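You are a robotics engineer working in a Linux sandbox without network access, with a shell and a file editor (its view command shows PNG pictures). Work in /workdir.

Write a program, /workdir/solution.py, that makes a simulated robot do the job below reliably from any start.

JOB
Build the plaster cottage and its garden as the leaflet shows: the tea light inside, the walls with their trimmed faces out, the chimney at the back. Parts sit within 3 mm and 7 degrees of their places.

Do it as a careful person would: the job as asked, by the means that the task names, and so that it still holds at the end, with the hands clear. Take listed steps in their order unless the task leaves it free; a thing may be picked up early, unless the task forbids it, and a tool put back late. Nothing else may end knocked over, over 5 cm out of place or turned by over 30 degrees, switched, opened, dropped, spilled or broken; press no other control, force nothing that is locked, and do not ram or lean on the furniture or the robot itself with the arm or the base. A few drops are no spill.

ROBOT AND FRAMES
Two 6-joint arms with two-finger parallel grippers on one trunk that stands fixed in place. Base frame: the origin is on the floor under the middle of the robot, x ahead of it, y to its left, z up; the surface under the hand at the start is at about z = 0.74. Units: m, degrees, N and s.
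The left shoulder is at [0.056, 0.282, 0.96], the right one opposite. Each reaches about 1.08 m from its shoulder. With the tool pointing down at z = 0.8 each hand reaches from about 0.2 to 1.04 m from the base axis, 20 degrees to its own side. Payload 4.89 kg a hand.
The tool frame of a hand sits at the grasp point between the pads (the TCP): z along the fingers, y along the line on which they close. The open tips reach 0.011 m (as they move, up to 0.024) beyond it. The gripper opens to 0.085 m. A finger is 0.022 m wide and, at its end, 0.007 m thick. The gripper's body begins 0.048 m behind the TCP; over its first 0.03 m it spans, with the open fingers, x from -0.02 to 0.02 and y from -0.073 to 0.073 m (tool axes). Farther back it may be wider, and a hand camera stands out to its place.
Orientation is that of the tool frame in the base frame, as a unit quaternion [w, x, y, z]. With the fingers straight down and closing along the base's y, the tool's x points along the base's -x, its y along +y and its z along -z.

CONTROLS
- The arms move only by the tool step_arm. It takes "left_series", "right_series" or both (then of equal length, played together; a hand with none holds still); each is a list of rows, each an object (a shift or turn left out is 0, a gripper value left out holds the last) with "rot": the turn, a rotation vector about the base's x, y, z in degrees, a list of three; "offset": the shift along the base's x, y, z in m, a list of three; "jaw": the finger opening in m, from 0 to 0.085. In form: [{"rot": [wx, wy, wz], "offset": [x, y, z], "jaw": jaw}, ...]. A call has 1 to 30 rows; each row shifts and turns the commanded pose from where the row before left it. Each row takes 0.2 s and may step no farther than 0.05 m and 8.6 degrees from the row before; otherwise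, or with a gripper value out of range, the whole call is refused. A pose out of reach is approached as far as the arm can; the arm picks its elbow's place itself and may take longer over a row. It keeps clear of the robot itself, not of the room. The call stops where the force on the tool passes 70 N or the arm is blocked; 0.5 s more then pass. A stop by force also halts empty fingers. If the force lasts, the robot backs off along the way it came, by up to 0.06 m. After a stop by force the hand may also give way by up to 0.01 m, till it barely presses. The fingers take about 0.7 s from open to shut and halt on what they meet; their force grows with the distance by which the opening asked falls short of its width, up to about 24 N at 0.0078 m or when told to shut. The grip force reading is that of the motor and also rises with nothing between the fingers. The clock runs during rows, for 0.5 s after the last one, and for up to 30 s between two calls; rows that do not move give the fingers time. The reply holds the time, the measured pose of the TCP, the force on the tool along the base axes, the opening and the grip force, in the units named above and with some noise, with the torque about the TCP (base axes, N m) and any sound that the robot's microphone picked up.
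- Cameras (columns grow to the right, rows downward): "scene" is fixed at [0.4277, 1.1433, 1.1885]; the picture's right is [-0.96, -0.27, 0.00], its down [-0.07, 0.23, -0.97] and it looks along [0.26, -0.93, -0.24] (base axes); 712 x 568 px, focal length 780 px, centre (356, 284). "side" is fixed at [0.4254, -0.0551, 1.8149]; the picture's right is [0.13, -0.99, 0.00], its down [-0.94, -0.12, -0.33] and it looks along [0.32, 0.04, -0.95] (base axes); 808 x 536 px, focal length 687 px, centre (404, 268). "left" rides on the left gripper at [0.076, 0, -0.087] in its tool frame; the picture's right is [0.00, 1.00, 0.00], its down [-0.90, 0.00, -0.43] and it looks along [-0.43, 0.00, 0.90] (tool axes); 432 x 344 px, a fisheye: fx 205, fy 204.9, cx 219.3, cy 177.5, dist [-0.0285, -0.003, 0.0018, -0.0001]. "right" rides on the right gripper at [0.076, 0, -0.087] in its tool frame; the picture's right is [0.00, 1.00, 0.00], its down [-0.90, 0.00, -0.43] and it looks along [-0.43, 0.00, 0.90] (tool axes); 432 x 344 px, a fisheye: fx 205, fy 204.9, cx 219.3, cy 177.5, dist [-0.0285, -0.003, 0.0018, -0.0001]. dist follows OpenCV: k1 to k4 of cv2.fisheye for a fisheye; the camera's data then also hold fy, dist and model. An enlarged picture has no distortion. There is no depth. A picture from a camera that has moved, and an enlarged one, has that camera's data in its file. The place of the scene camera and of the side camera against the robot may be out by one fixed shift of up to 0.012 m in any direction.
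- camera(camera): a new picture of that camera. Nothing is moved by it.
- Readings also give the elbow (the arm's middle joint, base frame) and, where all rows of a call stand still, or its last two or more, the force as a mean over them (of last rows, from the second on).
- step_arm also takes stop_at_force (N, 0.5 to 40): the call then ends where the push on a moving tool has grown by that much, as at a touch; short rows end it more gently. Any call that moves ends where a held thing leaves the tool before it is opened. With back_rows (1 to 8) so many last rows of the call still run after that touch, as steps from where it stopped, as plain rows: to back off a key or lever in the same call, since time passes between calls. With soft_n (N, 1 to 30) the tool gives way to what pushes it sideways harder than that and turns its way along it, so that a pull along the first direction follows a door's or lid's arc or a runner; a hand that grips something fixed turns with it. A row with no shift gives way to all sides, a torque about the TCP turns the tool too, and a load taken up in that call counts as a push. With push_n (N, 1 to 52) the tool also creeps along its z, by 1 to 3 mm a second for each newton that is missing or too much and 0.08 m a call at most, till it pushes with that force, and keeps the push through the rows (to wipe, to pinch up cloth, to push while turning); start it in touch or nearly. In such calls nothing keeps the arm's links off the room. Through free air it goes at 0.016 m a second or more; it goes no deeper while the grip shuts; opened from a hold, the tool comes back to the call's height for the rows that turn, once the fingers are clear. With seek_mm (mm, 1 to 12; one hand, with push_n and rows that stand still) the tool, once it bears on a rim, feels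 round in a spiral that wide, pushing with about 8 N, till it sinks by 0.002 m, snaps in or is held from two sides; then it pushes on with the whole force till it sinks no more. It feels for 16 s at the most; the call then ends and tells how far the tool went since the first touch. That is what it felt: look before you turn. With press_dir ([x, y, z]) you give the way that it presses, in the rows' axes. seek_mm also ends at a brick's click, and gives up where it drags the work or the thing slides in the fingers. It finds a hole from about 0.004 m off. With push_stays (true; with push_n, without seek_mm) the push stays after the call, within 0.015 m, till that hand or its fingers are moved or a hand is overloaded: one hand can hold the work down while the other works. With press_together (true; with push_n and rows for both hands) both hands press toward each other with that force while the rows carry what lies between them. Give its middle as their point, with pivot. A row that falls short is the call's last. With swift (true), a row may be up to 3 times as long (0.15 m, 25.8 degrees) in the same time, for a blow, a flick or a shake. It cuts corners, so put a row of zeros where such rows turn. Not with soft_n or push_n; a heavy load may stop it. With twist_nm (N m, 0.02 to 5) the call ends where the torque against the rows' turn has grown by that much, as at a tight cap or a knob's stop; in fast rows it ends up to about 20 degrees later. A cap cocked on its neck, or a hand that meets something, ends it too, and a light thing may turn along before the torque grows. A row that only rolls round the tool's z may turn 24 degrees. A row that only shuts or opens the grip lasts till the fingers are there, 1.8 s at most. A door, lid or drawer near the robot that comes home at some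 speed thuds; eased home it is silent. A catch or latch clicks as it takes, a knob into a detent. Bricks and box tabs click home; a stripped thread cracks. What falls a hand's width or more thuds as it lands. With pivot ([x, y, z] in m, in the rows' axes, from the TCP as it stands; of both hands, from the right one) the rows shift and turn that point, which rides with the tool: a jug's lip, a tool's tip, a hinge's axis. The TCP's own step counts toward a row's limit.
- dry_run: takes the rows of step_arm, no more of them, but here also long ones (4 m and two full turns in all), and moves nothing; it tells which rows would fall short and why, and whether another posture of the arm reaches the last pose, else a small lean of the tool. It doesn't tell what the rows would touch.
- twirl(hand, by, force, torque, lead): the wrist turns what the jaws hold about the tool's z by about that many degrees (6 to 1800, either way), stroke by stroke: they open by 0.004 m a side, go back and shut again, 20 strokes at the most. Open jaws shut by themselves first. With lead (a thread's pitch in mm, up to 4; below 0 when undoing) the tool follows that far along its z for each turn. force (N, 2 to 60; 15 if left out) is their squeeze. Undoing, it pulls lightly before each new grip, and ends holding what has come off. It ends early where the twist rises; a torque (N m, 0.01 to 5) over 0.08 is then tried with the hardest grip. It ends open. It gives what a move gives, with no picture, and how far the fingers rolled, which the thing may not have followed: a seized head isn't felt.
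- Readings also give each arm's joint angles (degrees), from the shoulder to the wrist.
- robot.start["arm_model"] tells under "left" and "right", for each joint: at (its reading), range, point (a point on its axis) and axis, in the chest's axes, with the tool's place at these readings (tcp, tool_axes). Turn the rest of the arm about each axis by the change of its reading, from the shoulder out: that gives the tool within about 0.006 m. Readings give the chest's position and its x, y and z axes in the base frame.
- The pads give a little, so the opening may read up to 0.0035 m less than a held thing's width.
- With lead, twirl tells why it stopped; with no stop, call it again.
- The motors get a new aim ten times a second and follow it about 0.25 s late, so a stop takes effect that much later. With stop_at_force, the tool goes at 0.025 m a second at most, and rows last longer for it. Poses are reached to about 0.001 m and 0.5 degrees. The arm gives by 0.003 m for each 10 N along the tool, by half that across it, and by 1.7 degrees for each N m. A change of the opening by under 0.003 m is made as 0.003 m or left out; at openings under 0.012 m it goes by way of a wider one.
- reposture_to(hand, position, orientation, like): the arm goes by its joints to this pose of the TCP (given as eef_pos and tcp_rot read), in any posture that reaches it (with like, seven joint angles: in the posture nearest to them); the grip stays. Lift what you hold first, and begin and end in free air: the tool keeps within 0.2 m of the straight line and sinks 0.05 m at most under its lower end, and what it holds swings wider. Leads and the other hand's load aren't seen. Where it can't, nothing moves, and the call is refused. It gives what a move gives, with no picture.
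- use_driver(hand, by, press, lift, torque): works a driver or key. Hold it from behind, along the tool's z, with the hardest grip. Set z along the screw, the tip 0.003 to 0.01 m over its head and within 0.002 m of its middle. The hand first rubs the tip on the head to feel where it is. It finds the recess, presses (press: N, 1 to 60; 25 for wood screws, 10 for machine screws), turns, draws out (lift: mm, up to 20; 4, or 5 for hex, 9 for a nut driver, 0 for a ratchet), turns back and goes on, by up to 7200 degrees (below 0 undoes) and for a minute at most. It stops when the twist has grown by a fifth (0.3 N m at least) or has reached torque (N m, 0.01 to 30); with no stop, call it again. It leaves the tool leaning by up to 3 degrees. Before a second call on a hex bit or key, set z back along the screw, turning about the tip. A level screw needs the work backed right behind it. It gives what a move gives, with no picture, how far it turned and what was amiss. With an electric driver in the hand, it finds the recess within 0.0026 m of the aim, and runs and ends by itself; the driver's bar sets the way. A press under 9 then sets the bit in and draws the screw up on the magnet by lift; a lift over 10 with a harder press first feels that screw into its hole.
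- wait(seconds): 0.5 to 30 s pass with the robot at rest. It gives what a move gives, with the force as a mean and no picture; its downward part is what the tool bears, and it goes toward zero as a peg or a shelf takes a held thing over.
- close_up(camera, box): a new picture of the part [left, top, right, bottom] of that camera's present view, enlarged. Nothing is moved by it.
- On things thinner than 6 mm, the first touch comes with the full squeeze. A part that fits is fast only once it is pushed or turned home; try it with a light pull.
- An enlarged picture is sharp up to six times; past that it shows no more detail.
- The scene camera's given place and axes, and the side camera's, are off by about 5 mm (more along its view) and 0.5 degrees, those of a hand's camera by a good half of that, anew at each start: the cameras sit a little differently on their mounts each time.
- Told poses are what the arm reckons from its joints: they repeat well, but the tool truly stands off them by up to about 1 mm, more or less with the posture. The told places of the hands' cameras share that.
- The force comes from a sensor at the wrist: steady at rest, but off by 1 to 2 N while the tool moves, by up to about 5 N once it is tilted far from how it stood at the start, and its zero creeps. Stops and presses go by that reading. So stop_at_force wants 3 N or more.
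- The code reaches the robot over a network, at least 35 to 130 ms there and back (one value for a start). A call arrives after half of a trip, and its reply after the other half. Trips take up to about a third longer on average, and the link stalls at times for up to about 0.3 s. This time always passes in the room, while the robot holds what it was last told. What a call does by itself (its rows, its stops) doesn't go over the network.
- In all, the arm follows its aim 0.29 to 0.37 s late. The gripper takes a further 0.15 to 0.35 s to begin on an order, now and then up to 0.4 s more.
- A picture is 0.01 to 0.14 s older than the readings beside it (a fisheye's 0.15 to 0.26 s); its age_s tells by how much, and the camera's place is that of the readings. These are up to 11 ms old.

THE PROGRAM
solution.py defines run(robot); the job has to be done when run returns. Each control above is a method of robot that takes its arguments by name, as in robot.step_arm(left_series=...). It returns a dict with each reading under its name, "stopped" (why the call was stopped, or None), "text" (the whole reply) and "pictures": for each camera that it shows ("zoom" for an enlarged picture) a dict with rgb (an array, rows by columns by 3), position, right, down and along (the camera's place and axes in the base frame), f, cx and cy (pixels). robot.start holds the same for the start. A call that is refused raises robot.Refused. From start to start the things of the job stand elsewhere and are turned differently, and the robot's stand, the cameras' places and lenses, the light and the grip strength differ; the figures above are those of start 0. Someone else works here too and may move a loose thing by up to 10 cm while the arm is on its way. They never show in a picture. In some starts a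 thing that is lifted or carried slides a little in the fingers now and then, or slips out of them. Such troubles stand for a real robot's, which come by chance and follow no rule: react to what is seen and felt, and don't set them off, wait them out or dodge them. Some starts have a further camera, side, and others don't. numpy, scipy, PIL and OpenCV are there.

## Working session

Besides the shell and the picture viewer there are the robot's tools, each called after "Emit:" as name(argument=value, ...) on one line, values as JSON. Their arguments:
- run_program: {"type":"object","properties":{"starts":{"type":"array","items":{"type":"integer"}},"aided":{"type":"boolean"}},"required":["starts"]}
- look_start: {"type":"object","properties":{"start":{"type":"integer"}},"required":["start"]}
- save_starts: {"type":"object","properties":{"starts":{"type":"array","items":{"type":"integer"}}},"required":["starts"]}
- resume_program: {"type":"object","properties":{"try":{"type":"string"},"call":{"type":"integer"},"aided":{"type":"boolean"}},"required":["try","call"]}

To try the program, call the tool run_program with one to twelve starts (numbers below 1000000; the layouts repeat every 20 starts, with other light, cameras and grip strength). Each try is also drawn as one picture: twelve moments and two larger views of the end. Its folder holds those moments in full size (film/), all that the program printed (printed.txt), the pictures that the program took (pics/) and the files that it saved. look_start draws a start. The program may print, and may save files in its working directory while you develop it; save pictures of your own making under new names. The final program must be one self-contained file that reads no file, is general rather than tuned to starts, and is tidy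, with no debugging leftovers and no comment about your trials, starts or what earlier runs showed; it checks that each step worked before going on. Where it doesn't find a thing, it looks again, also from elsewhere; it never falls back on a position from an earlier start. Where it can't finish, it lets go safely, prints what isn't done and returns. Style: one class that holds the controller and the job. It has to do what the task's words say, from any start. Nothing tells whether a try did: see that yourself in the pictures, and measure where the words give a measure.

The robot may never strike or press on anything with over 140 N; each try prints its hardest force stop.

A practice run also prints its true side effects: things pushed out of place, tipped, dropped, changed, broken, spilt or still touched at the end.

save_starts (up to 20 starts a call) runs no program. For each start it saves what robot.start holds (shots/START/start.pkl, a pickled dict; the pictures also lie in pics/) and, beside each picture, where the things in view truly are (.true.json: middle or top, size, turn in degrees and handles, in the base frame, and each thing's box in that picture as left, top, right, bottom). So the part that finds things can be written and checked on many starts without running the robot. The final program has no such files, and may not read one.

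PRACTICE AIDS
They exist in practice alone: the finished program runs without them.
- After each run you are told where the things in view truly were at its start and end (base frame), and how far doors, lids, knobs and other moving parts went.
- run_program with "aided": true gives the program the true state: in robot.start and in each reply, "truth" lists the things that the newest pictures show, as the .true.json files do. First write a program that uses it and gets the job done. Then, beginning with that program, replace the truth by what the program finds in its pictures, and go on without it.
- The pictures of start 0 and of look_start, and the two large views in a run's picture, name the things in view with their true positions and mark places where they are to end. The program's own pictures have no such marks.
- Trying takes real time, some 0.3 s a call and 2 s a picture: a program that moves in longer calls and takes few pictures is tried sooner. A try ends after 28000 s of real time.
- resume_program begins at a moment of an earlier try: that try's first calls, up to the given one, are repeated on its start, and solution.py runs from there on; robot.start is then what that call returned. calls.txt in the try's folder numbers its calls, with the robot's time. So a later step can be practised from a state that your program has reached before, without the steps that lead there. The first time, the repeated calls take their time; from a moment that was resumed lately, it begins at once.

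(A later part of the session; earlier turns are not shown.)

```bash
cd /workdir && cat src/a_geom.py src/b_models.py
```

```text
"""Builds the plaster cottage and its garden with two arms and their hand cameras.

Every thing is a small solid model. Colours say roughly where it stands and its edges say exactly
where. For each part a planner picks a hand and a grip that reach both ends of the move clear of
everything else, by way of a resting place where no single grip does.
"""
from functools import lru_cache
from itertools import permutations, product, takewhile
from types import SimpleNamespace as Record

import cv2
import numpy as np
from scipy.spatial import ConvexHull
from scipy.spatial.transform import Rotation

MM = 0.001
DEG = np.pi / 180
X, Y, UP = np.eye(3)
HANDS = ("right", "left")


# ---------------------------------------------------------------- poses (4 x 4 matrices)

def pose(position=(0, 0, 0), turn=(0, 0, 0)):
    result = np.eye(4)
    result[:3, :3] = Rotation.from_rotvec(np.array(turn, float)).as_matrix()
    result[:3, 3] = position
    return result


def upright(x, y, z, yaw=0.0):
    return pose((x, y, z), (0, 0, yaw))


def invert(frame):
    return np.linalg.inv(frame)


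def carry(frame, points):
    return np.asarray(points) @ frame[:3, :3].T + frame[:3, 3]


def shifted(frame, offset):
    return pose(offset) @ frame


def turn_between(first, second):
    """Rotation vector, in outer axes, that takes the first pose to the second."""
    return Rotation.from_matrix(second[:3, :3] @ first[:3, :3].T).as_rotvec()


def blend(first, second, share):
    result = pose(turn=turn_between(first, second) * share) @ first
    result[:3, 3] = first[:3, 3] + (second - first)[:3, 3] * share
    return result


def heading(frame):
    return np.arctan2(frame[1, 0], frame[0, 0])


def tilt_of(frame):
    return np.arccos(np.clip(frame[2, 2], -1, 1))


def way_up(tool):
    """The steepest way that leaves what lies between the pads untouched."""
    return unit(UP - tool[:3, 1] * tool[2, 1])


def wrap(angle, period=2 * np.pi):
    return (angle + period / 2) % period - period / 2


def length(vectors):
    return np.linalg.norm(vectors, axis=-1)


def unit(vectors):
    return vectors / np.maximum(length(vectors), 1e-12)[..., None]


def pointing_down(yaw=0.0, lean=0.0):
    """Tool axes with the camera toward the robot at yaw 0; lean swings the fingers away from the camera."""
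    return pose(turn=(0, 0, yaw)) @ pose(turn=(0, np.pi - lean, 0))


# ---------------------------------------------------------------- solid models (drawn in mm, kept in m)

def box(xs, ys, zs):
    return np.array(list(product(xs, ys, zs)), float)


def slab(outline, ys):
    return np.array([(x, y, z) for x, z in outline for y in ys], float)


def post(outline, zs):
    return np.array([(x, y, z) for x, y in outline for z in zs], float)


def oval(x, y, rx, ry=None, count=32):
    angles = np.arange(count) * 2 * np.pi / count
    return np.c_[x + rx * np.cos(angles), y + (ry or rx) * np.sin(angles)]


def oblong(x, y, half_x, half_y, corner=0.0):
    signs = [(1, 1), (-1, 1), (-1, -1), (1, -1)]
    steps = np.linspace(0, np.pi / 2, 7) if corner else [0.0]
    return np.array([(x + sx * (half_x - corner) + corner * np.cos(k * np.pi / 2 + a),
                      y + sy * (half_y - corner) + corner * np.sin(k * np.pi / 2 + a))
                     for k, (sx, sy) in enumerate(signs) for a in steps])


def lathe(profile):
    return np.vstack([post(oval(0, 0, radius), [z]) for radius, z in profile])


def ring_edges(points, normal):
    """Edges (from, to, normal, normal, only as an outline) of a flat painted figure."""
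    return [(a, b, normal, normal, False) for a, b in zip(points, np.roll(points, -1, axis=0))]


def hull_planes(points):
    """Rows (normal, offset) of the faces of a convex piece; negative values are inside."""
    return np.unique(np.round(ConvexHull(points).equations, 6), axis=0)


def outside(planes, points):
    """Roughly how far points lie outside a convex piece."""
    return (points @ planes[:, :3].T + planes[:, 3]).max(axis=-1)


def hull_edges(points):
    hull = ConvexHull(points)
    edges = []
    for face, (corners, neighbours) in enumerate(zip(hull.simplices, hull.neighbors)):
        for k, other in enumerate(neighbours):
            first, second = hull.equations[face, :3], hull.equations[other, :3]
            if other > face and first @ second < np.cos(DEG):
                a, b = points[np.delete(corners, k)]
                edges.append((a, b, first, second, first @ second > np.cos(40 * DEG)))
    return edges


def sample_edges(edges, spacing):
    """Rows (point, direction, normal, normal, only as an outline) spread along the edges."""
    rows = []
    for a, b, first, second, outline_only in edges:
        a, b = np.array(a, float), np.array(b, float)
        count = max(1, round(length(b - a) / spacing))
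        rows += [np.r_[a + (b - a) * (k + 0.5) / count, unit(b - a), first, second, outline_only] for k in range(count)]
    return np.array(rows).reshape(-1, 13)


def sample_faces(points, count):
    """Rows (point, normal) spread over the surface of a convex piece."""
    hull = ConvexHull(points)
    corners = points[hull.simplices]
    areas = length(np.cross(corners[:, 1] - corners[:, 0], corners[:, 2] - corners[:, 0]))
    faces = np.searchsorted(np.cumsum(areas) / areas.sum(), (np.arange(count) + 0.5) / count)
    shares = np.random.default_rng(0).dirichlet((1, 1, 1), count)
    return np.c_[np.einsum("nk,nkd->nd", shares, corners[faces]), hull.equations[faces, :3]]


def spots(points, normal):
    return np.c_[points, np.tile(normal, (len(points), 1))]


def make_solid(pieces):
    """The faces of convex pieces, with a ball round each."""
    centres = np.array([(piece.min(axis=0) + piece.max(axis=0)) / 2 for piece in pieces])
    return Record(planes=[hull_planes(piece) for piece in pieces], centres=centres,
                  radii=np.array([length(piece - centre).max() for piece, centre in zip(pieces, centres)]))


def make_shape(pieces, spacing, colours=(), painted=(), drawn=(), bulk=(), rounded=False):
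    """A model of convex pieces.

    colours names the colour of the first pieces, painted adds (colour, spots) and drawn further edges;
    the pieces in bulk take up room but lend no edges, and a rounded thing shows only its outline.
    """
    planes = [hull_planes(piece) for piece in pieces]

    def on_the_surface(rows, index):
        for other, faces in enumerate(planes):
            if other != index:
                rows = rows[outside(faces, rows[:, :3]) > 0.05]
        return rows

    edges = np.vstack([on_the_surface(sample_edges(hull_edges(piece), spacing), k) for k, piece in enumerate(pieces)]
                      + [sample_edges(drawn, spacing)])
    marks = {}
    for k, colour in enumerate(colours):
        marks.setdefault(colour, []).append(on_the_surface(sample_faces(pieces[k], 160), k))
    for colour, rows in painted:
        marks.setdefault(colour, []).append(rows)
    pieces = [piece * MM for piece in (*pieces, *bulk)]
    corners = np.vstack(pieces)
    middle = (corners.min(axis=0) + corners.max(axis=0)) / 2
    return Record(points=edges[:, :3] * MM, directions=edges[:, 3:6], first=edges[:, 6:9], second=edges[:, 9:12],
                  outline_only=(edges[:, 12] > 0) | rounded, pieces=pieces, solid=make_solid(pieces),
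                  marks={colour: np.vstack(rows) * [MM, MM, MM, 1, 1, 1] for colour, rows in marks.items()},
                  corners=corners, middle=middle, radius=length(corners - middle).max())


# ---------------------------------------------------------------- the kit
# A thing's origin is the middle of its foot. A panel is wide along x and has its trimmed face toward -y;
# the base has its path toward -y, the roof its peg toward +y and the frog its eyes toward +y.

PLATE, POND, FLOOR = 16.0, 12.0, 8.0
SLOT_SIZES = {"gable": (23, 6), "wall": (19, 6), "fence": (26, 5)}
RIDGE_TOP, ROOF_SEAT, PEG = 71.0, 53.5, 34.0
LEAFLET_LEAN = 30 * DEG
FRONT = np.array([0.0, -1.0, 0.0])

# Each place of the leaflet: kind of part, then x, y, z (mm) and turn (degrees) on the base.
PLACES = {
    "tea light": ("light", 0, 28, FLOOR, 0),
    "back gable": ("heart gable", 0, 68, FLOOR, 180),
    "front gable": ("door gable", 0, -12, FLOOR, 0),
    "left wall": ("wall", -35, 28, FLOOR, -90),
    "right wall": ("wall", 35, 28, FLOOR, 90),
    "roof": ("roof", 0, 28, ROOF_SEAT, 0),
    "chimney": ("chimney", 0, 28 + PEG, ROOF_SEAT + RIDGE_TOP, 0),
    "left tree": ("tree", -86, 52, FLOOR, 0),
    "right tree": ("tree", 86, 52, FLOOR, 0),
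    "frog": ("frog", 78, -22, POND, 0),
    "toadstool": ("toadstool", -80, -22, FLOOR, 0),
    "left fence": ("fence", -52, -70, FLOOR, 0),
    "right fence": ("fence", 52, -70, FLOOR, 0),
}
RACK_SLOTS = [(size, x, y) for size, y in (("gable", 65), ("wall", 0), ("fence", -65)) for x in (56, -56)]


def base_shape():
    slots = [oblong(0, y, 23, 6) for y in (68, -12)] + [oblong(x, 28, 6, 19) for x in (-35, 35)]
    slots += [oblong(x, -70, 26, 5) for x in (-52, 52)]
    holes = slots + [oval(0, 28, 18.8), oval(-86, 52, 14.7), oval(86, 52, 14.7), oval(-80, -22, 11.7)]
    pond = oval(78, -22, 22)
    stones = [oval(1, -29, 10, 6.6), oval(-3, -46, 10.6, 7.1), oval(3, -62, 9.2, 6.1), oval(-1, -77, 9.5, 6.4)]
    drawn = [edge for figure in (*holes, pond, *stones) for edge in ring_edges(post(figure, [PLATE]), UP)]
    lawn = np.array([(x, y) for x in np.linspace(-104, 104, 20) for y in np.linspace(-78, 78, 15)])
    for figure in (*holes, pond, *stones):
        lawn = lawn[outside(hull_planes(post(figure, (-9, 9))), post(lawn, [0])) > 2]
    painted = [("green", spots(post(lawn, [PLATE]), UP)), ("blue", spots(post(oval(78, -22, 15, 9, 12), [POND]), UP)),
               ("not green", spots(post([figure.mean(axis=0) for figure in (*holes, *stones)], [PLATE - 3]), UP))]
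    return make_shape([post(oblong(0, 0, 115, 88, 20), (0, PLATE))], 3, painted=painted, drawn=drawn)


def rack_shape():
    wood = post([(x, y) for x in np.linspace(-93, 93, 12) for y in np.linspace(-78, 78, 10)], [PLATE])
    around = post([(x, y) for x in np.linspace(-108, 108, 13) for y in np.linspace(-93, 93, 11) if abs(x) > 100 or abs(y) > 85], [PLATE])
    drawn = [edge for size, x, y in RACK_SLOTS for edge in ring_edges(post(oblong(x, y, *SLOT_SIZES[size]), [PLATE]), UP)]
    return make_shape([post(oblong(0, 0, 100, 85, 4), (0, PLATE))], 3, drawn=drawn,
                      painted=[("wood", spots(wood, UP)), ("not wood", spots(around, UP))])


def panel_paint(plain, figures, absent=()):
    """Marks for a cream panel whose coloured figures are on its trimmed face; its back shows none of them, nor the absent."""
    return ([(colour, spots(slab(points, [-5]), FRONT)) for colour, points in (("cream", plain), *figures)]
            + [("not " + colour, spots(slab(points, [5]), -FRONT)) for colour, points in (*figures, *absent)]
            + [("cream", spots(slab(plain, [5]), -FRONT))])


def gable_shape(with_door):
    body = [(-40, 8), (40, 8), (40, 58), (0, 98), (-40, 58)]
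    trim = [(-35.3, 12.7), (35.3, 12.7), (35.3, 56), (0, 91.4), (-35.3, 56)]
    door = ("blue", oval(0, 28, 7, 11, 10))
    heart = ("rust", [(side * x, z) for x, z in ((17, 51), (15, 44), (9, 36), (3, 31)) for side in (1, -1)])
    plain = [(side * x, z) for x, z in ((19, 21), (27, 21), (27, 31), (28, 41), (28, 51), (15, 66)) for side in (1, -1)]
    painted = panel_paint(plain, [door], [heart]) if with_door else panel_paint(plain, [heart], [door])
    return make_shape([slab(body, (-5, 5)), box((-22, 22), (-5, 5), (0.3, 8))], 1.5, painted=painted,
                      drawn=ring_edges(slab(trim, [-5.1]), FRONT))


def wall_shape():
    shutters, panes = [oblong(x, 33, 5.5, 12) for x in (-18.5, 18.5)], [oblong(x, 34, 4.25, 10) for x in (-5.75, 5.75)]
    drawn = [edge for figures, side in ((shutters, 1), (panes, -1)) for figure in figures
             for edge in ring_edges(slab(figure, [-5.1 * side]), FRONT * side)]
    painted = panel_paint(list(product((-29, -15, 0, 15, 29), (13, 51))), [("blue", list(product((-21, -16, 16, 21), (27, 33, 39))))])
    return make_shape([box((-34, 34), (-5, 5), (8, 56)), box((-18, 18), (-5, 5), (0.3, 8))], 1.5, painted=painted, drawn=drawn)


def fence_shape():
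    pickets = [slab([(x - 4.5, 8), (x + 4.5, 8), (x + 4.5, 34), (x, 39), (x - 4.5, 34)], (-4, 4)) for x in range(-26, 27, 13)]
    rails = [box((-26, 26), (-4, 4), (8, 13)), box((-26, 26), (-4, 4), (24, 29)), box((-25, 25), (-4, 4), (0.3, 8))]
    return make_shape(pickets + rails, 1.2, ["grey"] * len(pickets))


def roof_shape():
    slopes = [slab([(0, 52.5), (s * 52.5, 0), (s * 57, 0), (s * 57, 4.3), (0, 61.3)], (-54, 54)) for s in (-1, 1)]
    ridge = box((-11, 11), (-54, 54), (51, RIDGE_TOP))
    peg = box((-5, 5), (PEG - 5, PEG + 5), (RIDGE_TOP, 80))
    return make_shape([*slopes, ridge, peg], 2, ["red", "red", "red", "grey"])


def chimney_shape():
    flue = oblong(0, 0, 5.7, 5.7)
    painted = [("dark", spots(post(oblong(0, 0, 2, 2), [28]), UP)), ("grey", spots(post(oblong(0, 0, 9, 9), [28]), UP))]
    painted += [("grey", spots([side * 12.4 + UP * 25], side)) for side in (X, Y, -X, -Y)]
    return make_shape([box((-10.5, 10.5), (-10.5, 10.5), (0.5, 22)), box((-12.4, 12.4), (-12.4, 12.4), (22, 27.7))], 1,
                      painted=painted, drawn=ring_edges(post(flue, [28]), UP))


def light_shape():
    flame = lathe([(2, 19), (4.2, 23), (4.2, 26), (2.5, 31), (0.6, 35)])
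    return make_shape([flame, lathe([(18, 0), (18, 18.8)])], 1.5, ["amber", "grey"])


def tree_shape():
    crown = lathe([(12, 24), (16.5, 30), (16.5, 48), (11.5, 57), (5, 64)])
    return make_shape([crown, lathe([(14, 0), (14, 14)]), lathe([(5, 14), (5, 24)])], 1.5, ["leaf"], rounded=True)


def toadstool_shape():
    cap = lathe([(16, 20), (16, 27.5), (13, 33), (7, 36)])
    return make_shape([cap, lathe([(11, 0), (11, 12), (9, 20)])], 1.5, ["red"], rounded=True)


def frog_shape():
    outlines = [oval(0, 0, 19.2, 11.3), oval(-5.9, 10.6, 6.2, count=20), oval(5.9, 10.6, 6.2, count=20)]
    return make_shape([post(outline, (0.3, 8.5)) for outline in outlines], 1.2, ["lime"] * 3, rounded=True,
                      bulk=[post(oval(0, 2, 16, 12, 8), (8, 12))])


def leaflet_shape():
    """The origin is the middle of the sheet's lower edge."""
    def on_sheet(points, behind=0):
        return carry(pose(turn=(-LEAFLET_LEAN, 0, 0)), slab(points, np.atleast_1d(behind)))

    facing = carry(pose(turn=(-LEAFLET_LEAN, 0, 0)), FRONT)
    lawns = [(x + dx, z + dz) for x, z in ((-148, 215), (-52, 198), (52, 204), (154, 204), (-147, 113), (53, 113), (153, 113),
                                           (-147, 23), (-20, 28), (125, 22)) for dx, dz in ((-22, 10), (0, 0), (22, 10))]
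    paper = [(x, z) for x in (-100, 0, 100) for z in (95, 125, 160, 255)] + [(-50, 125), (-95, 40), (50, 40), (195, 50)]
    figures = (("pale green", lawns), ("not pale green", paper), ("red", [(115, 60), (135, 60), (-20, 60), (-142, 148)]))
    return make_shape([on_sheet(oblong(0, 154, 210, 154), (0, 2))], 6,
                      painted=[(colour, spots(on_sheet(points), facing)) for colour, points in figures])


SHAPES = {"base": base_shape(), "rack": rack_shape(), "leaflet": leaflet_shape(), "door gable": gable_shape(True),
          "heart gable": gable_shape(False), "wall": wall_shape(), "fence": fence_shape(), "roof": roof_shape(),
          "chimney": chimney_shape(), "light": light_shape(), "tree": tree_shape(), "toadstool": toadstool_shape(),
          "frog": frog_shape()}


# ---------------------------------------------------------------- the gripper (tool axes)

PAD_HALF, WIDEST = 11 * MM, 85 * MM
CAMERA_PLACE = np.array([0.076, 0, -0.087])


def tip_reach(opening):
    """How far the finger tips reach beyond the TCP."""
    return np.sqrt(0.0575 ** 2 - (opening / 2 - 0.0057) ** 2) - 0.033


def gripper_pieces(opening):
    """Convex pieces of the hand at this opening, the two pads first."""
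    inner, tip = opening / 2 / MM, tip_reach(opening) / MM
    knuckle = (61 + opening / MM * 0.1, -63 - opening / MM * 0.2)
    pad = [(side * x, tip - back) for x, back in ((8.5, 0), (11, 2.5), (11, 37.5)) for side in (1, -1)]
    outlines = [(7.5, [(inner + 7, tip - 6), (inner + 11, tip - 6), (inner + 13.5, tip - 13), (inner + 14, tip - 37), (inner + 7, tip - 37)]),
                (14, [(inner + 2, tip - 37.5), (inner + 15, tip - 35), (inner + 31, tip - 49), (inner + 31, tip - 57), (inner + 2, tip - 57)]),
                (19.5, [(inner + 1, tip - 42), (inner + 13, tip - 42), (20, -78), (7, -78)]),
                (12, [(inner + 31, tip - 49), knuckle, (knuckle[0] - 8, knuckle[1] - 8), (30, -88), (inner + 20, tip - 52)])]
    pieces = [slab(pad, (side * inner, side * (inner + 7.5))) for side in (1, -1)]
    pieces += [np.array([(x, side * y, z) for y, z in outline for x in (-half, half)])
               for half, outline in outlines for side in (1, -1)]
    pieces += [np.vstack([box((-20, 20), (-36, 36), [-63]), post(oval(0, 0, 39, count=12), (-85, -150))]),
               post(oval(0, 0, 45, count=12), (-150, -290)), box((-62, -35), (-20, 20), (-115, -68)),
               np.vstack([box((58, 100), (-19, 19), (-114, -72)), box([35], (-6, 6), (-120, -100))])]
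    return [piece * MM for piece in pieces]


@lru_cache(maxsize=None)
def gripper_model(millimetres):
    """Points on the hand's skin, and the pieces that its own camera sees."""
    pieces = gripper_pieces(millimetres * MM)
    skin = []
    for k, piece in enumerate(pieces):
        spacing = 4 * MM if k < 4 else 7 * MM if k < 10 else 14 * MM
        skin += [piece, sample_edges(hull_edges(piece), spacing)[:, :3], sample_faces(piece, int(ConvexHull(piece).area / spacing ** 2 / 2))[:, :3]]
    return Record(skin=np.vstack(skin), solid=make_solid(pieces[:11]))


def gripper(opening):
    return gripper_model(round(min(opening, WIDEST) / MM))
```

```bash
cd /workdir && cat src/c_vision.py
```

```text
# ---------------------------------------------------------------- pictures

# Hue (from, to, in degrees) and least saturation of each colour, once the table is made grey.
HUES = {"green": (88, 135, 0.22), "pale green": (60, 140, 0.10), "leaf": (112, 165, 0.30), "lime": (58, 94, 0.45),
        "red": (-22, 19, 0.42), "rust": (-22, 31, 0.35), "amber": (22, 58, 0.28), "wood": (18, 66, 0.13), "cream": (25, 84, 0.13),
        "blue": (185, 240, 0.25)}


def make_view(picture, mount, balance):
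    """A picture with its camera's pose; mount corrects the told pose and balance the colour cast."""
    told = np.eye(4)
    told[:3, :3] = Rotation.from_matrix(np.c_[picture["right"], picture["down"], picture["along"]]).as_matrix()
    told[:3, 3] = picture["position"]
    rgb = np.asarray(picture["rgb"], np.float32) * np.asarray(balance, np.float32)
    tones = cv2.GaussianBlur(rgb @ np.float32([[0.3, 1.0, 0.4], [0.5, -1.0, 0.4], [0.2, 0.0, -0.8]]), (0, 0), 0.8)
    slopes = [cv2.Scharr(tones, cv2.CV_32F, *order, scale=1 / 32) for order in ((1, 0), (0, 1))]
    grain = float(np.median(length(np.dstack(slopes))))
    return Record(rgb=rgb, told=told, camera=told @ mount, slopes=slopes, grain=max(grain, 0.35), masks={},
                  hsv=cv2.cvtColor(cv2.GaussianBlur(rgb, (0, 0), 0.8), cv2.COLOR_RGB2HSV),
                  size=np.array(rgb.shape[1::-1]), focal=np.array([picture["f"], picture.get("fy", picture["f"])]),
                  centre=np.array([picture["cx"], picture["cy"]]) - 0.5,
                  bend=np.array(picture["dist"]) if picture.get("model") == "fisheye" else None)


def bent(angles, bend):
    return angles * np.polyval([*bend[::-1], 1], angles ** 2)


def project(view, points):
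    local = carry(invert(view.camera), points)
    if view.bend is None:
        flat = local[..., :2] / np.maximum(local[..., 2:], 1e-4)
    else:
        flat = unit(local[..., :2]) * bent(np.arctan2(length(local[..., :2]), local[..., 2]), view.bend)[..., None]
    return flat * view.focal + view.centre


def rays(view, pixels):
    flat = (np.asarray(pixels, float) - view.centre) / view.focal
    if view.bend is None:
        angles = np.arctan(length(flat))
    else:
        angles = length(flat)
        for _ in range(8):
            angles = angles + length(flat) - bent(angles, view.bend)
    return np.concatenate([unit(flat) * np.sin(angles)[..., None], np.cos(angles)[..., None]], -1) @ view.camera[:3, :3].T


def on_level(view, pixels, height):
    """Where the rays of the pixels meet a level plane."""
    ways = rays(view, pixels)
    return view.camera[:3, 3] + ways * ((height - view.camera[2, 3]) / np.minimum(ways[..., 2:], -1e-3))


def in_view(view, pixels, border=2):
    return ((pixels > border) & (pixels < view.size - 1 - border)).all(axis=-1)


def read(image, pixels):
    """Values of an image at a table of pixels."""
    return cv2.remap(image, np.asarray(pixels, np.float32), None, cv2.INTER_LINEAR, borderMode=cv2.BORDER_REPLICATE)


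def colour_mask(view, colour):
    """From 0 to 1, how well each pixel has the colour."""
    if colour not in view.masks:
        hue, saturation, value = cv2.split(view.hsv)
        if colour.startswith("not "):
            mask = 1 - colour_mask(view, colour[4:])
        elif colour == "dark":
            mask = np.clip((0.55 - value / cv2.dilate(value, np.ones((3, 3)), iterations=20)) / 0.15, 0, 1)
        elif colour == "grey":
            mask = np.clip((0.30 - saturation) / 0.08, 0, 1) * np.clip((value - 55) / 20, 0, 1)
        else:
            low, high, least = HUES[colour]
            if colour == "cream":
                least = least * np.clip((260 - value) / 70, 0.35, 1)  # it pales in strong light
            inside = (high - low) / 2 - np.abs(wrap(hue - (low + high) / 2, 360))
            mask = np.clip(inside / 6 + 0.5, 0, 1) * np.clip((saturation / least - 0.75) * 2, 0, 1) * (value > 25)
        view.masks[colour] = mask.astype(np.float32)
    return view.masks[colour]


def covered(eye, points, planes, margin):
    """Which points a convex piece, grown by the margin, hides from the eye."""
    at_point = points @ planes[:, :3].T + planes[:, 3] - margin
    change = (eye - points) @ planes[:, :3].T
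    crossing = -at_point / np.where(np.abs(change) < 1e-9, 1e-9, change)
    enter = np.where(change < -1e-9, crossing, 0).max(axis=1)
    leave = np.where(change >= -1e-9, crossing, 1).min(axis=1)
    return enter < np.minimum(leave, 1)


def hidden(eye, points, blockers):
    """Which points lie behind a blocker (pose, solid, margin)."""
    behind, ways = np.zeros(len(points), bool), unit(points - eye)
    for frame, solid, margin in blockers:
        centres = carry(frame, solid.centres) - eye
        close = length(centres) ** 2 - np.maximum(ways @ centres.T, 0) ** 2 < (solid.radii + 2 * abs(margin)) ** 2
        back = invert(frame)
        for k in np.flatnonzero(close.any(axis=0)):
            chosen = np.flatnonzero(close[:, k] & ~behind)
            behind[chosen] = covered(carry(back, eye), carry(back, points[chosen]), solid.planes[k], margin)
    return behind


def unhidden(view, points, blockers):
    """Which points are in the picture, behind neither the fingers nor a blocker."""
    return in_view(view, project(view, points)) & ~hidden(view.camera[:3, 3], points, (view.fingers, *blockers))


def colour_tally(view, marks, frames, blockers=()):
    """For each colour of a shape's marks and each pose: how many of its spots lie on that colour, and how many are seen."""
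    frames = np.asarray(frames)
    tally = []
    for colour, rows in marks.items():
        if len(rows):
            points = rows[:, :3] @ frames[:, :3, :3].transpose(0, 2, 1) + frames[:, None, :3, 3]
            normals = rows[:, 3:] @ frames[:, :3, :3].transpose(0, 2, 1)
            seen = (unit(view.camera[:3, 3] - points) * normals).sum(axis=-1) > 0.15
            seen[seen] = unhidden(view, points[seen], blockers)
            tally.append([(read(colour_mask(view, colour), project(view, points)) * seen).sum(axis=1), seen.sum(axis=1)])
    return np.swapaxes(tally, 0, 1)


# ---------------------------------------------------------------- fitting a shape to the edges in a picture

INDEPENDENT_SAMPLES = 30
USUAL_SLIDE = np.array([0.4 * MM, 2.6 * MM, 1.0 * DEG])


def visible_edges(view, shape, frame, blockers, wanted=True):
    """The shape's edge samples that the view shows: their points, pixels and normals in the picture."""
    toward = unit(carry(invert(frame), view.camera[:3, 3]) - shape.points)
    first, second = (toward * shape.first).sum(axis=1), (toward * shape.second).sum(axis=1)
    chosen = np.flatnonzero(np.where(shape.outline_only, first * second < 0, np.maximum(first, second) > 0.03) & wanted)
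    own = [(frame, shape.solid, -0.1 * MM)] if len(shape.pieces) > 1 else []
    chosen = chosen[unhidden(view, carry(frame, shape.points[chosen]), [*own, *blockers])]
    points = carry(frame, shape.points[chosen])
    pixels = project(view, points)
    along = project(view, points + shape.directions[chosen] @ frame[:3, :3].T * MM) - pixels
    scale = view.focal[0] * MM / length(points - view.camera[:3, 3])
    keep = length(along) > 0.25 * scale
    return points[keep], pixels[keep], unit(along[keep])[:, ::-1] * [1, -1]


def edge_peaks(view, pixels, normals, reach):
    """Offsets and strengths (0 to 1) of the picture's edges along each normal, one column for each pixel step."""
    steps = np.arange(-reach - 3, reach + 4)
    at = pixels[:, None] + steps[None, :, None] * normals[:, None]
    beside = normals[:, None, ::-1] * [1.5, -1.5]
    dx, dy = (sum(read(slope, at + k * beside) for k in (-1, 0, 1)) / 3 for slope in view.slopes)
    nx, ny = normals[:, None, :1], normals[:, None, 1:]
    across, along = length(dx * nx + dy * ny), length(dy * nx - dx * ny)
    before, here, after = across[:, 2:-4], across[:, 3:-3], across[:, 4:-2]
    sharp = here - np.minimum(across[:, :-6], across[:, 6:]) - view.grain
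    peak = (here >= before) & (here > after) & (here > 2 * along[:, 3:-3]) & (sharp > 0) & in_view(view, at[:, 3:-3])
    offsets = steps[3:-3] + 0.5 * (before - after) / np.minimum(before - 2 * here + after, -1e-6) * peak
    return offsets, np.where(peak, sharp / (np.abs(sharp) + 3 * view.grain), 0)


def motion(view, points, pixels, normals, pivot):
    """Pixels by which each edge sample moves across its edge, for each shift and turn in the pivot's axes."""
    axes = pivot[:3, :3].T
    ways = [np.broadcast_to(axis, points.shape) for axis in axes] + [np.cross(axis, points - pivot[:3, 3]) for axis in axes]
    return np.stack([((project(view, points + 1e-5 * way) - pixels) * normals).sum(axis=1) / 1e-5 for way in ways], axis=1)


def nearest_peaks(offsets, strengths, expected, width):
    """For each sample the offset of its likeliest edge, and a weight that fades with the distance."""
    weights = strengths * np.exp(-0.5 * ((offsets - expected[:, None]) / width) ** 2)
    best = weights.argmax(axis=1)[:, None]
    return np.take_along_axis(offsets, best, 1)[:, 0], np.take_along_axis(weights, best, 1)[:, 0]


def best_guess(offsets, strengths, moves, spans):
    """Of many changes within the spans, the one that lays most samples on edges."""
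    count = min(5000, 25 ** len(spans))
    guesses = np.random.default_rng(0).uniform(-1, 1, (count, len(spans))) * spans
    guesses[0] = 0
    width = max(1.0, 0.7 * float(np.sqrt(((moves * spans) ** 2).sum(axis=1).mean())) / count ** (1 / len(spans)))
    reach = offsets.shape[1] // 2
    worth = np.zeros_like(strengths)
    for step in range(-int(2.5 * width) - 1, int(2.5 * width) + 2):
        worth = np.maximum(worth, np.roll(strengths, step, axis=1) * np.exp(-0.5 * (step / width) ** 2))
    columns = np.clip(np.rint(guesses @ moves.T).astype(int) + reach, 0, 2 * reach)
    scores = worth[np.arange(len(moves)), columns].mean(axis=1) * (1 - 0.03 * ((guesses / spans) ** 2).mean(axis=1))
    return guesses[scores.argmax()], width


def fit(views, shape, start, spans, blockers=(), pivot=None):
    """The pose near start at which the shape's edges lie on those in the views.

    spans gives how far it may shift and turn along the pivot's axes (upright through the shape if left out);
    a span of 0 locks that freedom. share tells how much of the visible edge was found.
    """
    spans = np.array(spans, float)
    free = spans > 0
    pivot = pose(carry(start, shape.middle)) if pivot is None else pivot
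    change = np.zeros(6)
    found = Record(pose=start)
    for scope in (1, 0.3, 0, 0):
        edges = [(view, *visible_edges(view, shape, found.pose, blockers)) for view in views]
        edges = [entry for entry in edges if len(entry[1]) >= 12]
        if not edges:
            return Record(pose=start, share=0.0, count=0, change=np.zeros(6))
        moves = np.vstack([motion(*entry, pivot @ pose(change[:3])) for entry in edges])[:, free]
        reach = int(min(80, np.percentile(np.abs(moves) @ spans[free], 90) * scope)) + 4
        offsets, strengths = np.concatenate([edge_peaks(view, pixels, normals, reach) for view, _, pixels, normals in edges], axis=1)
        step, width = best_guess(offsets, strengths, moves, spans[free] * scope) if scope else (np.zeros(free.sum()), 1.0)
        prior = np.diag((2 / spans[free]) ** 2) * len(moves) / INDEPENDENT_SAMPLES
        for width in (1.5 * width, width, max(0.9, width / 2), max(0.9, width / 2)):
            target, weights = nearest_peaks(offsets, strengths, moves @ step, width)
            step = np.linalg.solve((moves.T * weights) @ moves + prior, (moves.T * weights) @ target - prior @ change[free])
        change[free] += step
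        target, weights = nearest_peaks(offsets, strengths, moves @ step, 1.5)
        found = Record(pose=pivot @ pose(change[:3], change[3:]) @ invert(pivot) @ start, change=change,
                       share=float(np.minimum(weights / 0.5, 1).mean()), count=len(moves))
    return found


def steps_along(profile):
    """Places and strengths (0 to 1) of the sharp steps in a row of colours."""
    slope = length(np.gradient(cv2.GaussianBlur(np.log(profile + 15), (1, 0), 0, sigmaY=0.8), axis=0))
    before, here, after = slope[2:-4], slope[3:-3], slope[4:-2]
    sharp = here - np.maximum(np.minimum(slope[:-6], slope[6:]), np.median(slope))
    peaks = np.flatnonzero((here >= before) & (here > after) & (sharp > 0.35 * here))
    places = peaks + 3 + 0.5 * (before - after)[peaks] / (before - 2 * here + after)[peaks]
    return places, sharp[peaks] / (sharp[peaks] + 0.012)


def fit_edge_on(view, shape, start, pads):
    """The pose of a panel that may have slid and turned between the pads, seen edge on.

    Its corners show as steps in the colours along its edge, and no other step may lie between them.
    """
    middles = (np.abs(shape.directions[:, 1]) > 0.9) & (np.abs(shape.points[:, 1]) < 0.1 * MM)
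    corners = carry(invert(pads), visible_edges(view, shape, start, (), middles)[0])
    eye = carry(invert(pads), view.camera[:3, 3]) * [1, 0, 1]

    def bearings(changes):
        dx, dz, turn = changes.T[..., None]
        x, z = corners[:, 0], corners[:, 2]
        return np.arctan2(x * np.cos(turn) + z * np.sin(turn) + dx - eye[0], z * np.cos(turn) - x * np.sin(turn) + dz - eye[2]) * view.focal[0]

    if len(corners) < 2:
        return Record(pose=start, share=0.0, change=np.zeros(3))
    corners = corners[np.argsort(bearings(np.zeros(3)))]
    known = bearings(np.zeros(3))
    line = np.arange(known[0] - 0.25 * view.focal[0], known[-1] + 0.25 * view.focal[0])
    ways = np.c_[np.sin(line / view.focal[0]), 0 * line, np.cos(line / view.focal[0])]
    strip = eye + (np.interp(line, known, length(corners - eye))[:, None] * ways)[:, None] + box([0], np.linspace(-2.2, 2.2, 11), [0]) * MM
    places, strengths = steps_along(read(view.rgb, project(view, carry(pads, strip))).mean(axis=1))
    places += line[0]
    fine = np.arange(line[0], line[-1], 0.25)
    worth = (strengths * np.exp(-0.5 * ((fine[:, None] - places) / 1.3) ** 2)).max(axis=1, initial=0)
    passed = np.r_[0, np.cumsum(strengths ** 2)]
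    changes = box(np.linspace(-6, 6, 31), np.linspace(-4, 20, 61), np.linspace(-12, 12, 61)) * [MM, MM, DEG]
    at = np.sort(bearings(changes), axis=1)
    strays = np.maximum(passed[np.searchsorted(places, at[:, 1:] - 3)] - passed[np.searchsorted(places, at[:, :-1] + 3)], 0)
    scores = np.interp(at, fine, worth).sum(axis=1) - 0.7 * strays.sum(axis=1) - 0.16 * length(changes / USUAL_SLIDE)
    change = changes[scores.argmax()]
    for _ in range(3):
        at = bearings(change)
        moves = (bearings(change + np.eye(3) * 1e-6) - at).T / 1e-6
        target, weights = nearest_peaks(np.r_[places, 0] - at[:, None], np.r_[strengths, 0], np.zeros(len(at)), 1.5)
        prior = np.diag(0.25 / USUAL_SLIDE ** 2)
        change = change + np.linalg.solve((moves.T * weights) @ moves + prior, (moves.T * weights) @ target - prior @ change)
    return Record(pose=pads @ pose((change[0], 0, change[1]), (0, change[2], 0)) @ invert(pads) @ start, change=change,
                  share=float(np.minimum(weights / 0.5, 1).mean()))


def calibrate(views, shape, frame, mount, table, blockers):
    """The camera's true seat on its hand, and the shape's pose, from several views of it standing on the table."""
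    prior = np.diag(1 / np.array([3 * MM] * 3 + [0.4 * DEG] * 3 + [0.05, 0.05, 1.0 * MM, 1e-6, 1e-6, 0.2]) ** 2)
    sightings = []
    for view in views:
        view.camera = view.told @ mount
        seen = fit([view], shape, frame, [9 * MM, 9 * MM, 5 * MM, 0, 0, 2 * DEG], blockers).pose
        seen = fit([view], shape, seen, [1.5 * MM, 1.5 * MM, 3 * MM, DEG, DEG, DEG / 2], blockers)
        if seen.share > 0.4:
            points, pixels, normals = visible_edges(view, shape, seen.pose, blockers)
            target, weights = nearest_peaks(*edge_peaks(view, pixels, normals, 4), np.zeros(len(points)), 1.0)
            sightings.append((view, carry(invert(seen.pose), points), pixels + normals * target[:, None], normals, weights))
    for _ in range(4 if sightings else 0):
        known = np.r_[mount[:3, 3], turn_between(np.eye(4), mount), 0, 0, frame[2, 3] - table, np.cross(UP, frame[:3, 2])[:2], 0]
        matrix, side = prior.copy(), -prior @ known
        for view, local, goal, normals, weights in sightings:
            view.camera = view.told @ mount
            points = carry(frame, local)
            pixels = project(view, points)
            moves = np.c_[-motion(view, points, pixels, normals, view.camera), motion(view, points, pixels, normals, pose(frame[:3, 3]))]
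            weights = weights * 150 / weights.sum()
            matrix += (moves.T * weights) @ moves
            side += (moves.T * weights) @ ((goal - pixels) * normals).sum(axis=1)
        step = np.linalg.solve(matrix, side)
        mount = mount @ pose(step[:3], step[3:6])
        frame = pose(frame[:3, 3] + step[6:9], step[9:]) @ pose(-frame[:3, 3]) @ frame
    return mount, frame


def colour_balance(view, table, tint):
    """Gains for red, green and blue that give the table its usual tint."""
    pixels = project(view, box(np.linspace(0.58, 1.0, 22), np.linspace(-0.55, 0.55, 56), [table]))
    colours = read(view.rgb, pixels[in_view(view, pixels, 30)][None])[0]
    colours = colours[(colours.min(axis=1) > 50) & (colours.max(axis=1) < 250)]
    if len(colours) < 50:
        return np.ones(3)
    return tint / np.median(colours / colours[:, 1:2], axis=0)
```

```bash
cd /workdir && cat src/d_find.py src/e_arm.py
```

```text
# ---------------------------------------------------------------- finding things

# What gives each kind away: a colour, its height (mm) and the least and most area of its patch (mm squared).
CLUES = {"base": ("green", 16, 9000, 60000), "rack": ("wood", 25, 9000, 80000), "leaflet": ("red", 52, 600, 4000),
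         "roof": ("red", 40, 3000, 22000), "tree": ("leaf", 42, 400, 2400), "toadstool": ("red", 30, 300, 1500),
         "frog": ("lime", 8, 250, 1500), "light": ("amber", 26, 8, 250), "chimney": ("dark", 25, 30, 400)}
# The least turn after which a kind looks the same again; 0 for round ones.
PERIODS = {"light": 0, "tree": 0, "toadstool": 0, "chimney": 90 * DEG, "rack": 180 * DEG}
PANELS = ("door gable", "heart gable", "wall", "fence")
STANDING, LEANING = 5 * DEG, 19 * DEG
# The tilts (degrees, about its x) at which a kind lies on its side, and others at which it may come to rest.
PANEL_TILTS = ((90, -90), (0, 15, -15, 35, -35, 55, -55, 72, -72, 105, -105, 180))
TILTS = {**dict.fromkeys(PANELS, PANEL_TILTS),
         "roof": ((), (0, 15, -15)), "chimney": ((85,), (0, 45, 180)), "light": ((90,), (0, 25)),
         "tree": ((93,), (0, 25, 70, 115)), "toadstool": ((76,), (0, 25, 50, 105, 180)), "frog": ((), (0, 25, -25, 180))}


def period(kind):
    return PERIODS.get(kind, 360 * DEG)


def patches(view, colour, height, least, most):
    """Where patches of the colour with a fitting area lie, taken to be at that height."""
    mask = (colour_mask(view, colour) > 0.5).astype(np.uint8)
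    _, _, figures, middles = cv2.connectedComponentsWithStats(mask)
    corners = on_level(view, middles[1:, None] + [(0, 0), (1, 0), (0, 1)], height)
    slant = np.abs(rays(view, middles[1:])[:, 2])
    areas = figures[1:, 4] * length(np.cross(corners[:, 1] - corners[:, 0], corners[:, 2] - corners[:, 0])) * slant
    return corners[(areas > least) & (areas < most) & (slant > 0.3), 0]


def scan(view, marks, anchor, point, yaws, reach):
    """For each yaw the upright pose with the best colours that has the shape's anchor near the point; best first."""
    frames = np.array([shifted(upright(0, 0, 0, yaw) @ pose(-anchor), point) for yaw in yaws])
    for scope in (reach, reach / 3):
        steps = np.linspace(-scope, scope, 7)
        offsets = box(steps, steps, [0])
        tried = np.repeat(frames[:, None], len(offsets), axis=1)
        tried[..., :3, 3] += offsets
        hits, seen = colour_tally(view, marks, tried.reshape(-1, 4, 4))
        scores = ((hits + 0.25) / (seen + 0.5)).mean(axis=0).reshape(len(frames), -1)
        weights = np.exp((scores - scores.max(axis=1, keepdims=True)) / 0.01)
        frames[:, :3, 3] += weights @ offsets / weights.sum(axis=1, keepdims=True)
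    best = scores.max(axis=1)
    return [frames[k] for k in np.argsort(-best) if best[k] > max(0.5, best.max() - 0.1)]


def rate(views, shape, found, blockers, unseen=0.6):
    """Adds to a fit its merit, from 0 to 1 for edges and colours together, and the part of the shape that is in plain sight.

    unseen stands in for the colours where none of them faces a camera.
    """
    hits, seen = np.sum([colour_tally(view, shape.marks, [found.pose], blockers) for view in views], axis=0)
    scores = ((hits + 0.25) / (seen + 0.5))[seen >= 3] if seen.max() >= 3 else np.array([unseen])
    found.merit = found.share * (scores.mean() + scores.min()) / 2
    found.whole = np.mean([unhidden(view, carry(found.pose, shape.points[::3]), blockers) for view in views])
    return found


def judge(view, kind, frame, shift, turn, blockers):
    """Fits and rates a thing that may have slid and turned on its level."""
    spans = [shift, shift, 0, 0, 0, turn if period(kind) or tilt_of(frame) > STANDING else 0]
    return rate([view], SHAPES[kind], fit([view], SHAPES[kind], frame, spans, blockers), blockers)


def search(view, kind, table, blockers, riders, wanted):
    """Things of this kind that stand on the table in the view, best first.

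    riders are blockers that stand on the thing, in its axes; wanted tells where to consider it.
    """
    colour, height, least, most = CLUES[kind]
    shape, results = SHAPES[kind], []
    anchor = np.array([0.125, 0.03, height * MM] if kind == "leaflet" else [0, 0, height * MM])
    step = 30 * DEG if shape.radius < 0.1 else 15 * DEG
    yaws = np.arange(0, period(kind) or step, step)
    marks = {name: rows[~hidden(UP / 2, rows[:, :3], riders)] for name, rows in shape.marks.items() if kind != "roof" or name == colour}
    for point in filter(wanted, patches(view, colour, table + height * MM, least * MM ** 2, most * MM ** 2)):
        frames = scan(view, marks, anchor, point, yaws, min(shape.radius / 3, 0.045))
        tries = [judge(view, kind, frame, min(shape.radius / 5, 0.02), step * 0.7,
                       blockers + [(frame @ seat, *rest) for seat, *rest in riders]) for frame in frames[:8]]
        results += sorted(tries, key=lambda found: -found.merit)[:1]
    return sorted(results, key=lambda found: -found.merit)


def rack_contents(view, frame, blockers):
    """The rack's pose, turned the right way round, and the kind and fit of the panel in each slot."""
    options = []
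    for rack, gables in product((frame, frame @ upright(0, 0, 0, np.pi)), permutations(("door gable", "heart gable"))):
        kinds = (*gables, "wall", "wall", "fence", "fence")
        slots = [rack @ upright(x * MM, y * MM, FLOOR * MM) for _, x, y in RACK_SLOTS]
        panels = []
        for k, (kind, slot) in enumerate(zip(kinds, slots)):
            others = [(slots[j], SHAPES[kinds[j]].solid, 2 * MM) for j in range(len(slots)) if j != k]
            tries = [judge(view, kind, slot @ upright(0, 0, 0, yaw), 2 * MM, 2 * DEG, blockers + others)
                     for yaw in ((0,) if kind == "fence" else (0, np.pi))]
            panels.append((kind, max(tries, key=lambda found: found.merit)))
        options.append((sum(found.merit for _, found in panels), rack, panels))
    return max(options, key=lambda option: option[0])[1:]


def table_end(view, table):
    """The y of the straight dark step where the table ends on the right, or None."""
    ys = np.arange(-0.45, -1.1, -0.003)
    points = box(np.linspace(0.66, 1.16, 40), ys, [table])
    brightness = np.log(read(view.rgb, project(view, points).reshape(40, -1, 2)).mean(axis=2) + 10)
    seen = unhidden(view, points, ()).reshape(40, -1)
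    steps = np.median((brightness[:, :-4] - brightness[:, 4:]) * (seen[:, :-4] & seen[:, 4:]), axis=0)
    return ys[steps.argmax() + 2] if steps.max() > 0.06 else None


# ---------------------------------------------------------------- finding a part that has fallen

HUNT_RADIUS, HUNT_PIXEL, HUNT_BORDER, DIRECTIONS = 0.12, 1.2 * MM, 56, 8


def tipped(kind, tilt):
    """The pose of a part that rests on the origin, tilted by so many degrees."""
    frame = pose(turn=(tilt * DEG, 0, 0))
    return shifted(frame, -np.r_[carry(frame, SHAPES[kind].middle)[:2], carry(frame, SHAPES[kind].corners)[:, 2].min()])


def plumb_view(view, centre):
    """The view as a camera in the same place would take it straight down, framing the hunt round the centre."""
    half, offset = round(HUNT_RADIUS / HUNT_PIXEL) + HUNT_BORDER, (view.camera[:3, 3] - centre) / HUNT_PIXEL
    steps = np.arange(-half, half + 1) * HUNT_PIXEL
    rgb = read(view.rgb, project(view, centre + steps[:, None, None] * X + steps[None, :, None] * Y))
    plumb = make_view({"rgb": rgb, "position": view.camera[:3, 3], "right": Y, "down": X, "along": -UP, "f": offset[2],
                       "cx": half + 0.5 + offset[1], "cy": half + 0.5 + offset[0]}, np.eye(4), 1)
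    plumb.fingers = view.fingers
    return plumb


def edge_map(view, angle):
    """From 0 to 1, how near each pixel lies to an edge whose normal has this angle."""
    dx, dy = view.slopes
    across, along = length(dx * np.cos(angle) + dy * np.sin(angle)), length(dy * np.cos(angle) - dx * np.sin(angle))
    strength = np.maximum(across - 2 * view.grain, 0) / (across + 3 * view.grain) * (across > 2.5 * along)
    return cv2.GaussianBlur(cv2.dilate(strength, np.ones((3, 3))), (0, 0), 1.2)


def likely_poses(view, kind, centre, blockers, count=24):
    """Distinct poses round the centre, of any tilt, at which a part would give edges and colours like those in the view."""
    shape, view = SHAPES[kind], plumb_view(view, centre + UP * 0.02)
    pixels = np.dstack(np.meshgrid(*map(np.arange, view.size))).reshape(-1, 2)
    free = unhidden(view, on_level(view, pixels, centre[2] + 0.02), blockers).reshape(view.size)
    maps = [edge_map(view, k * np.pi / DIRECTIONS) for k in range(DIRECTIONS)] + [colour_mask(view, colour) for colour in shape.marks]
    span = len(free) - 2 * HUNT_BORDER
    windows = np.lib.stride_tricks.sliding_window_view(np.float32(maps) * free, (span, span), axis=(1, 2))[..., ::2, ::2]

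    def response(layers, pixels):
        columns, rows = np.clip(np.rint(pixels).astype(int) - span // 2, 0, 2 * HUNT_BORDER).T
        return windows[layers, rows, columns].mean(axis=0)

    tries = []
    for tilt in sum(TILTS[kind], ()):
        for yaw in np.arange(0, (2 * np.pi if tilt % 180 else period(kind)) or DEG, 5 * MM / shape.radius):
            frame = upright(*centre + UP * FLOOR * MM, yaw) @ tipped(kind, tilt)
            _, pixels, normals = visible_edges(view, shape, frame, ())
            every = slice(0, None, len(pixels) // 100 + 1)
            layers = np.rint(np.arctan2(normals[:, 1], normals[:, 0]) * DIRECTIONS / np.pi).astype(int) % DIRECTIONS
            scores = response(layers[every], pixels[every])
            for layer, marks in enumerate(shape.marks.values(), DIRECTIONS):
                points = carry(frame, marks[:, :3])
                facing = (unit(view.camera[:3, 3] - points) * (marks[:, 3:] @ frame[:3, :3].T)).sum(axis=1) > 0.3
                scores *= 0.5 + 0.5 * response(layer, project(view, points[facing][:30])) if facing.any() else 0.9
            row, column = np.unravel_index(scores.argmax(), scores.shape)
            middle = carry(frame, shape.middle)
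            found = on_level(view, project(view, middle) + 2 * np.array([column, row]) - span // 2, middle[2])
            tries.append((scores.max(), shifted(frame, found - middle)))
    chosen = []
    for _, frame in sorted(tries, key=lambda entry: -entry[0]):
        corners = carry(frame, shape.corners)
        if len(chosen) < count and all(length(corners - carry(other, shape.corners)).mean() > shape.radius / 5 for other in chosen):
            chosen.append(frame)
    return chosen


def hunt(views, kind, frames, blockers):
    """The best fit to all the views of a part that is free to shift and turn from any of these poses."""
    shape, results = SHAPES[kind], []
    for frame in frames:
        middle = carry(frame, shape.middle)
        ray = unit(views[0].camera[:3, 3] - middle)
        frame = fit(views, shape, frame, [2 * MM, 2 * MM, 14 * MM, 0, 0, 0], blockers, pose(middle, np.cross(UP, ray))).pose
        spans = [3 * MM] * 3 + [12 * DEG, 12 * DEG, 12 * DEG * bool(period(kind))]
        found = rate(views, shape, fit(views, shape, frame, spans, blockers, frame @ pose(shape.middle)), blockers, 0.2)
        found.merit *= found.share * min(1.0, found.whole / 0.7)
        results.append(found)
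    return max(results, key=lambda found: found.merit)


def squared_up(kind, frame, table):
    """A fitted pose with its x made level where the part's symmetry allows, and plumb on a known level where it nearly is."""
    if tilt_of(frame) > STANDING:
        turns = np.arange(0, 2 * np.pi, period(kind) or DEG / 2)
        return min((frame @ upright(0, 0, 0, turn) for turn in turns), key=lambda turned: -turned[2, 1])
    levels = table + np.array([0, PLATE, *(place[3] for place in PLACES.values() if place[0] == kind)]) * MM
    level = levels[np.abs(levels - frame[2, 3]).argmin()]
    middle = carry(frame, SHAPES[kind].middle)
    return upright(*middle[:2], level if abs(level - frame[2, 3]) < 3 * MM else frame[2, 3], heading(frame)) @ pose(-SHAPES[kind].middle * (X + Y))


# ---------------------------------------------------------------- the arms and the room around them

SHOULDERS = {"right": np.array([0.06, -0.42, 0.96]), "left": np.array([0.06, 0.42, 0.96])}
UPPER_ARM, FOREARM, WRIST_ASIDE, WRIST_AHEAD, HAND_LENGTH = 0.425, 0.392, 0.134, 0.1, 0.242
LINK_RADIUS, MOST_ROLL, MOST_TILT, LEAST_SPARE = 0.06, 168 * DEG, 56 * DEG, 5 * MM
ROW_SHIFT, ROW_TURN, ROWS_A_CALL = 0.045, 8.2 * DEG, 30


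def wrist_axes(hand, positions, along):
    """The wrist's centre, the axis that leads to it, and the normal of the arm's plane toward the outside."""
    side = np.sign(SHOULDERS[hand][1])
    wrist = positions - HAND_LENGTH * along
    out = wrist - SHOULDERS[hand]
    bearing = np.arctan2(out[..., 1], out[..., 0]) + side * np.arcsin(np.minimum(WRIST_ASIDE / length(out[..., :2]), 1))
    across = np.stack([-np.sin(bearing), np.cos(bearing), np.zeros_like(bearing)], axis=-1)
    return wrist, unit(np.cross(along, across)), side * across


def posture(hand, tools):
    """For tool poses: the reach to spare, the last joint's roll, the tool's tilt and points along the links."""
    along, facing = tools[..., :3, 2], -tools[..., :3, 0]
    wrist, ahead, outward = wrist_axes(hand, tools[..., :3, 3], along)
    bend = wrist - WRIST_AHEAD * ahead
    end = bend + WRIST_ASIDE * outward
    span = length(end - SHOULDERS[hand])[..., None]
    way = (end - SHOULDERS[hand]) / span
    foot = np.minimum((span ** 2 + UPPER_ARM ** 2 - FOREARM ** 2) / (2 * span), UPPER_ARM)
    elbow = SHOULDERS[hand] + foot * way + np.sqrt(UPPER_ARM ** 2 - foot ** 2) * unit(UP - way * way[..., 2:])
    return Record(spare=UPPER_ARM + FOREARM - span[..., 0], tilt=np.arccos(np.clip(-along[..., 2], -1, 1)),
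                  roll=np.arctan2((facing * np.cross(along, ahead)).sum(axis=-1), (facing * ahead).sum(axis=-1)),
                  links=np.stack([wrist, bend, end, (2 * end + elbow) / 3, (end + 2 * elbow) / 3, elbow], axis=-2))


def strain(hand, tools):
    """How awkward tool poses are for the arm; endless where it can't take them."""
    arm = posture(hand, tools)
    cost = (arm.tilt / (22 * DEG)) ** 2 + (0.015 / np.maximum(arm.spare, 1e-6)) ** 2 + (arm.roll / (170 * DEG)) ** 2
    return np.where((arm.spare > LEAST_SPARE) & (np.abs(arm.roll) < MOST_ROLL) & (arm.tilt < MOST_TILT), cost, np.inf)


def within_reach(hand, tool, spare=0.015):
    """The pose, drawn level toward the shoulder as far as the arm needs."""
    inward = unit((SHOULDERS[hand] - tool[:3, 3]) * [1, 1, 0]) * 3 * MM
    for _ in range(120):
        if posture(hand, tool).spare >= spare:
            break
        tool = shifted(tool, inward)
    return tool


def between(hand, start, end, step=ROW_SHIFT):
    """Poses on a straight line, a row apart, that roll the way round which the last joint allows."""
    rolls = posture(hand, np.array([start, end])).roll
    count = max(1, int(np.ceil(length(end[:3, 3] - start[:3, 3]) / step)))
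    while True:
        shares = np.linspace(0, 1, count + 1)[:, None]
        positions, along = (start[:3, k] + shares * (end[:3, k] - start[:3, k]) for k in (3, 2))
        along, roll = unit(along), rolls[0] + shares * (rolls[1] - rolls[0])
        ahead = wrist_axes(hand, positions, along)[1]
        facing = np.cos(roll) * ahead + np.sin(roll) * np.cross(along, ahead)
        tools = np.tile(np.eye(4), (count + 1, 1, 1))
        tools[:, :3] = np.stack([-facing, np.cross(facing, along), along, positions], axis=-1)
        widest = Rotation.from_matrix(tools[1:, :3, :3] @ tools[:-1, :3, :3].transpose(0, 2, 1)).magnitude().max()
        if widest <= ROW_TURN:
            return list(tools[1:])
        count = max(count + 1, int(count * widest / ROW_TURN))


def make_obstacle(corners):
    """A convex piece together with all that lies under it, so that the way up from a clear pose is clear too."""
    corners = np.vstack([corners, corners * [1, 1, 0]])
    return Record(planes=hull_planes(corners), low=corners.min(axis=0), high=corners.max(axis=0))


def clearance(points, obstacles, limit):
    """The least distance between points and obstacles, up to the limit."""
    least, low, high = limit, points.min(axis=0) - limit, points.max(axis=0) + limit
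    for obstacle in obstacles:
        if (obstacle.low < high).all() and (obstacle.high > low).all():
            near = points[((points > obstacle.low - limit) & (points < obstacle.high + limit)).all(axis=1)]
            least = min(least, outside(obstacle.planes, near).min(initial=limit))
    return least


def room_for(hand, tools, skin, obstacles, limit=0.03):
    """The least clearance of the arm's links and of points that ride on the tool, over all these poses."""
    tools = np.reshape(tools, (-1, 4, 4))
    points = skin @ tools[:, :3, :3].transpose(0, 2, 1) + tools[:, None, :3, 3]
    links = posture(hand, tools).links.reshape(-1, 3)
    return min(clearance(points.reshape(-1, 3), obstacles, limit), clearance(links, obstacles, limit + LINK_RADIUS) - LINK_RADIUS)


def aimed_at(target, yaw, tilt, distance, off_axis=16 * DEG):
    """The tool pose whose camera sees the target from that distance, along a ray tilted from the vertical."""
    tool = pointing_down(yaw, tilt - off_axis)
    return shifted(tool, target - carry(tool, CAMERA_PLACE + distance * np.array([-np.sin(off_axis), 0, np.cos(off_axis)])))
```

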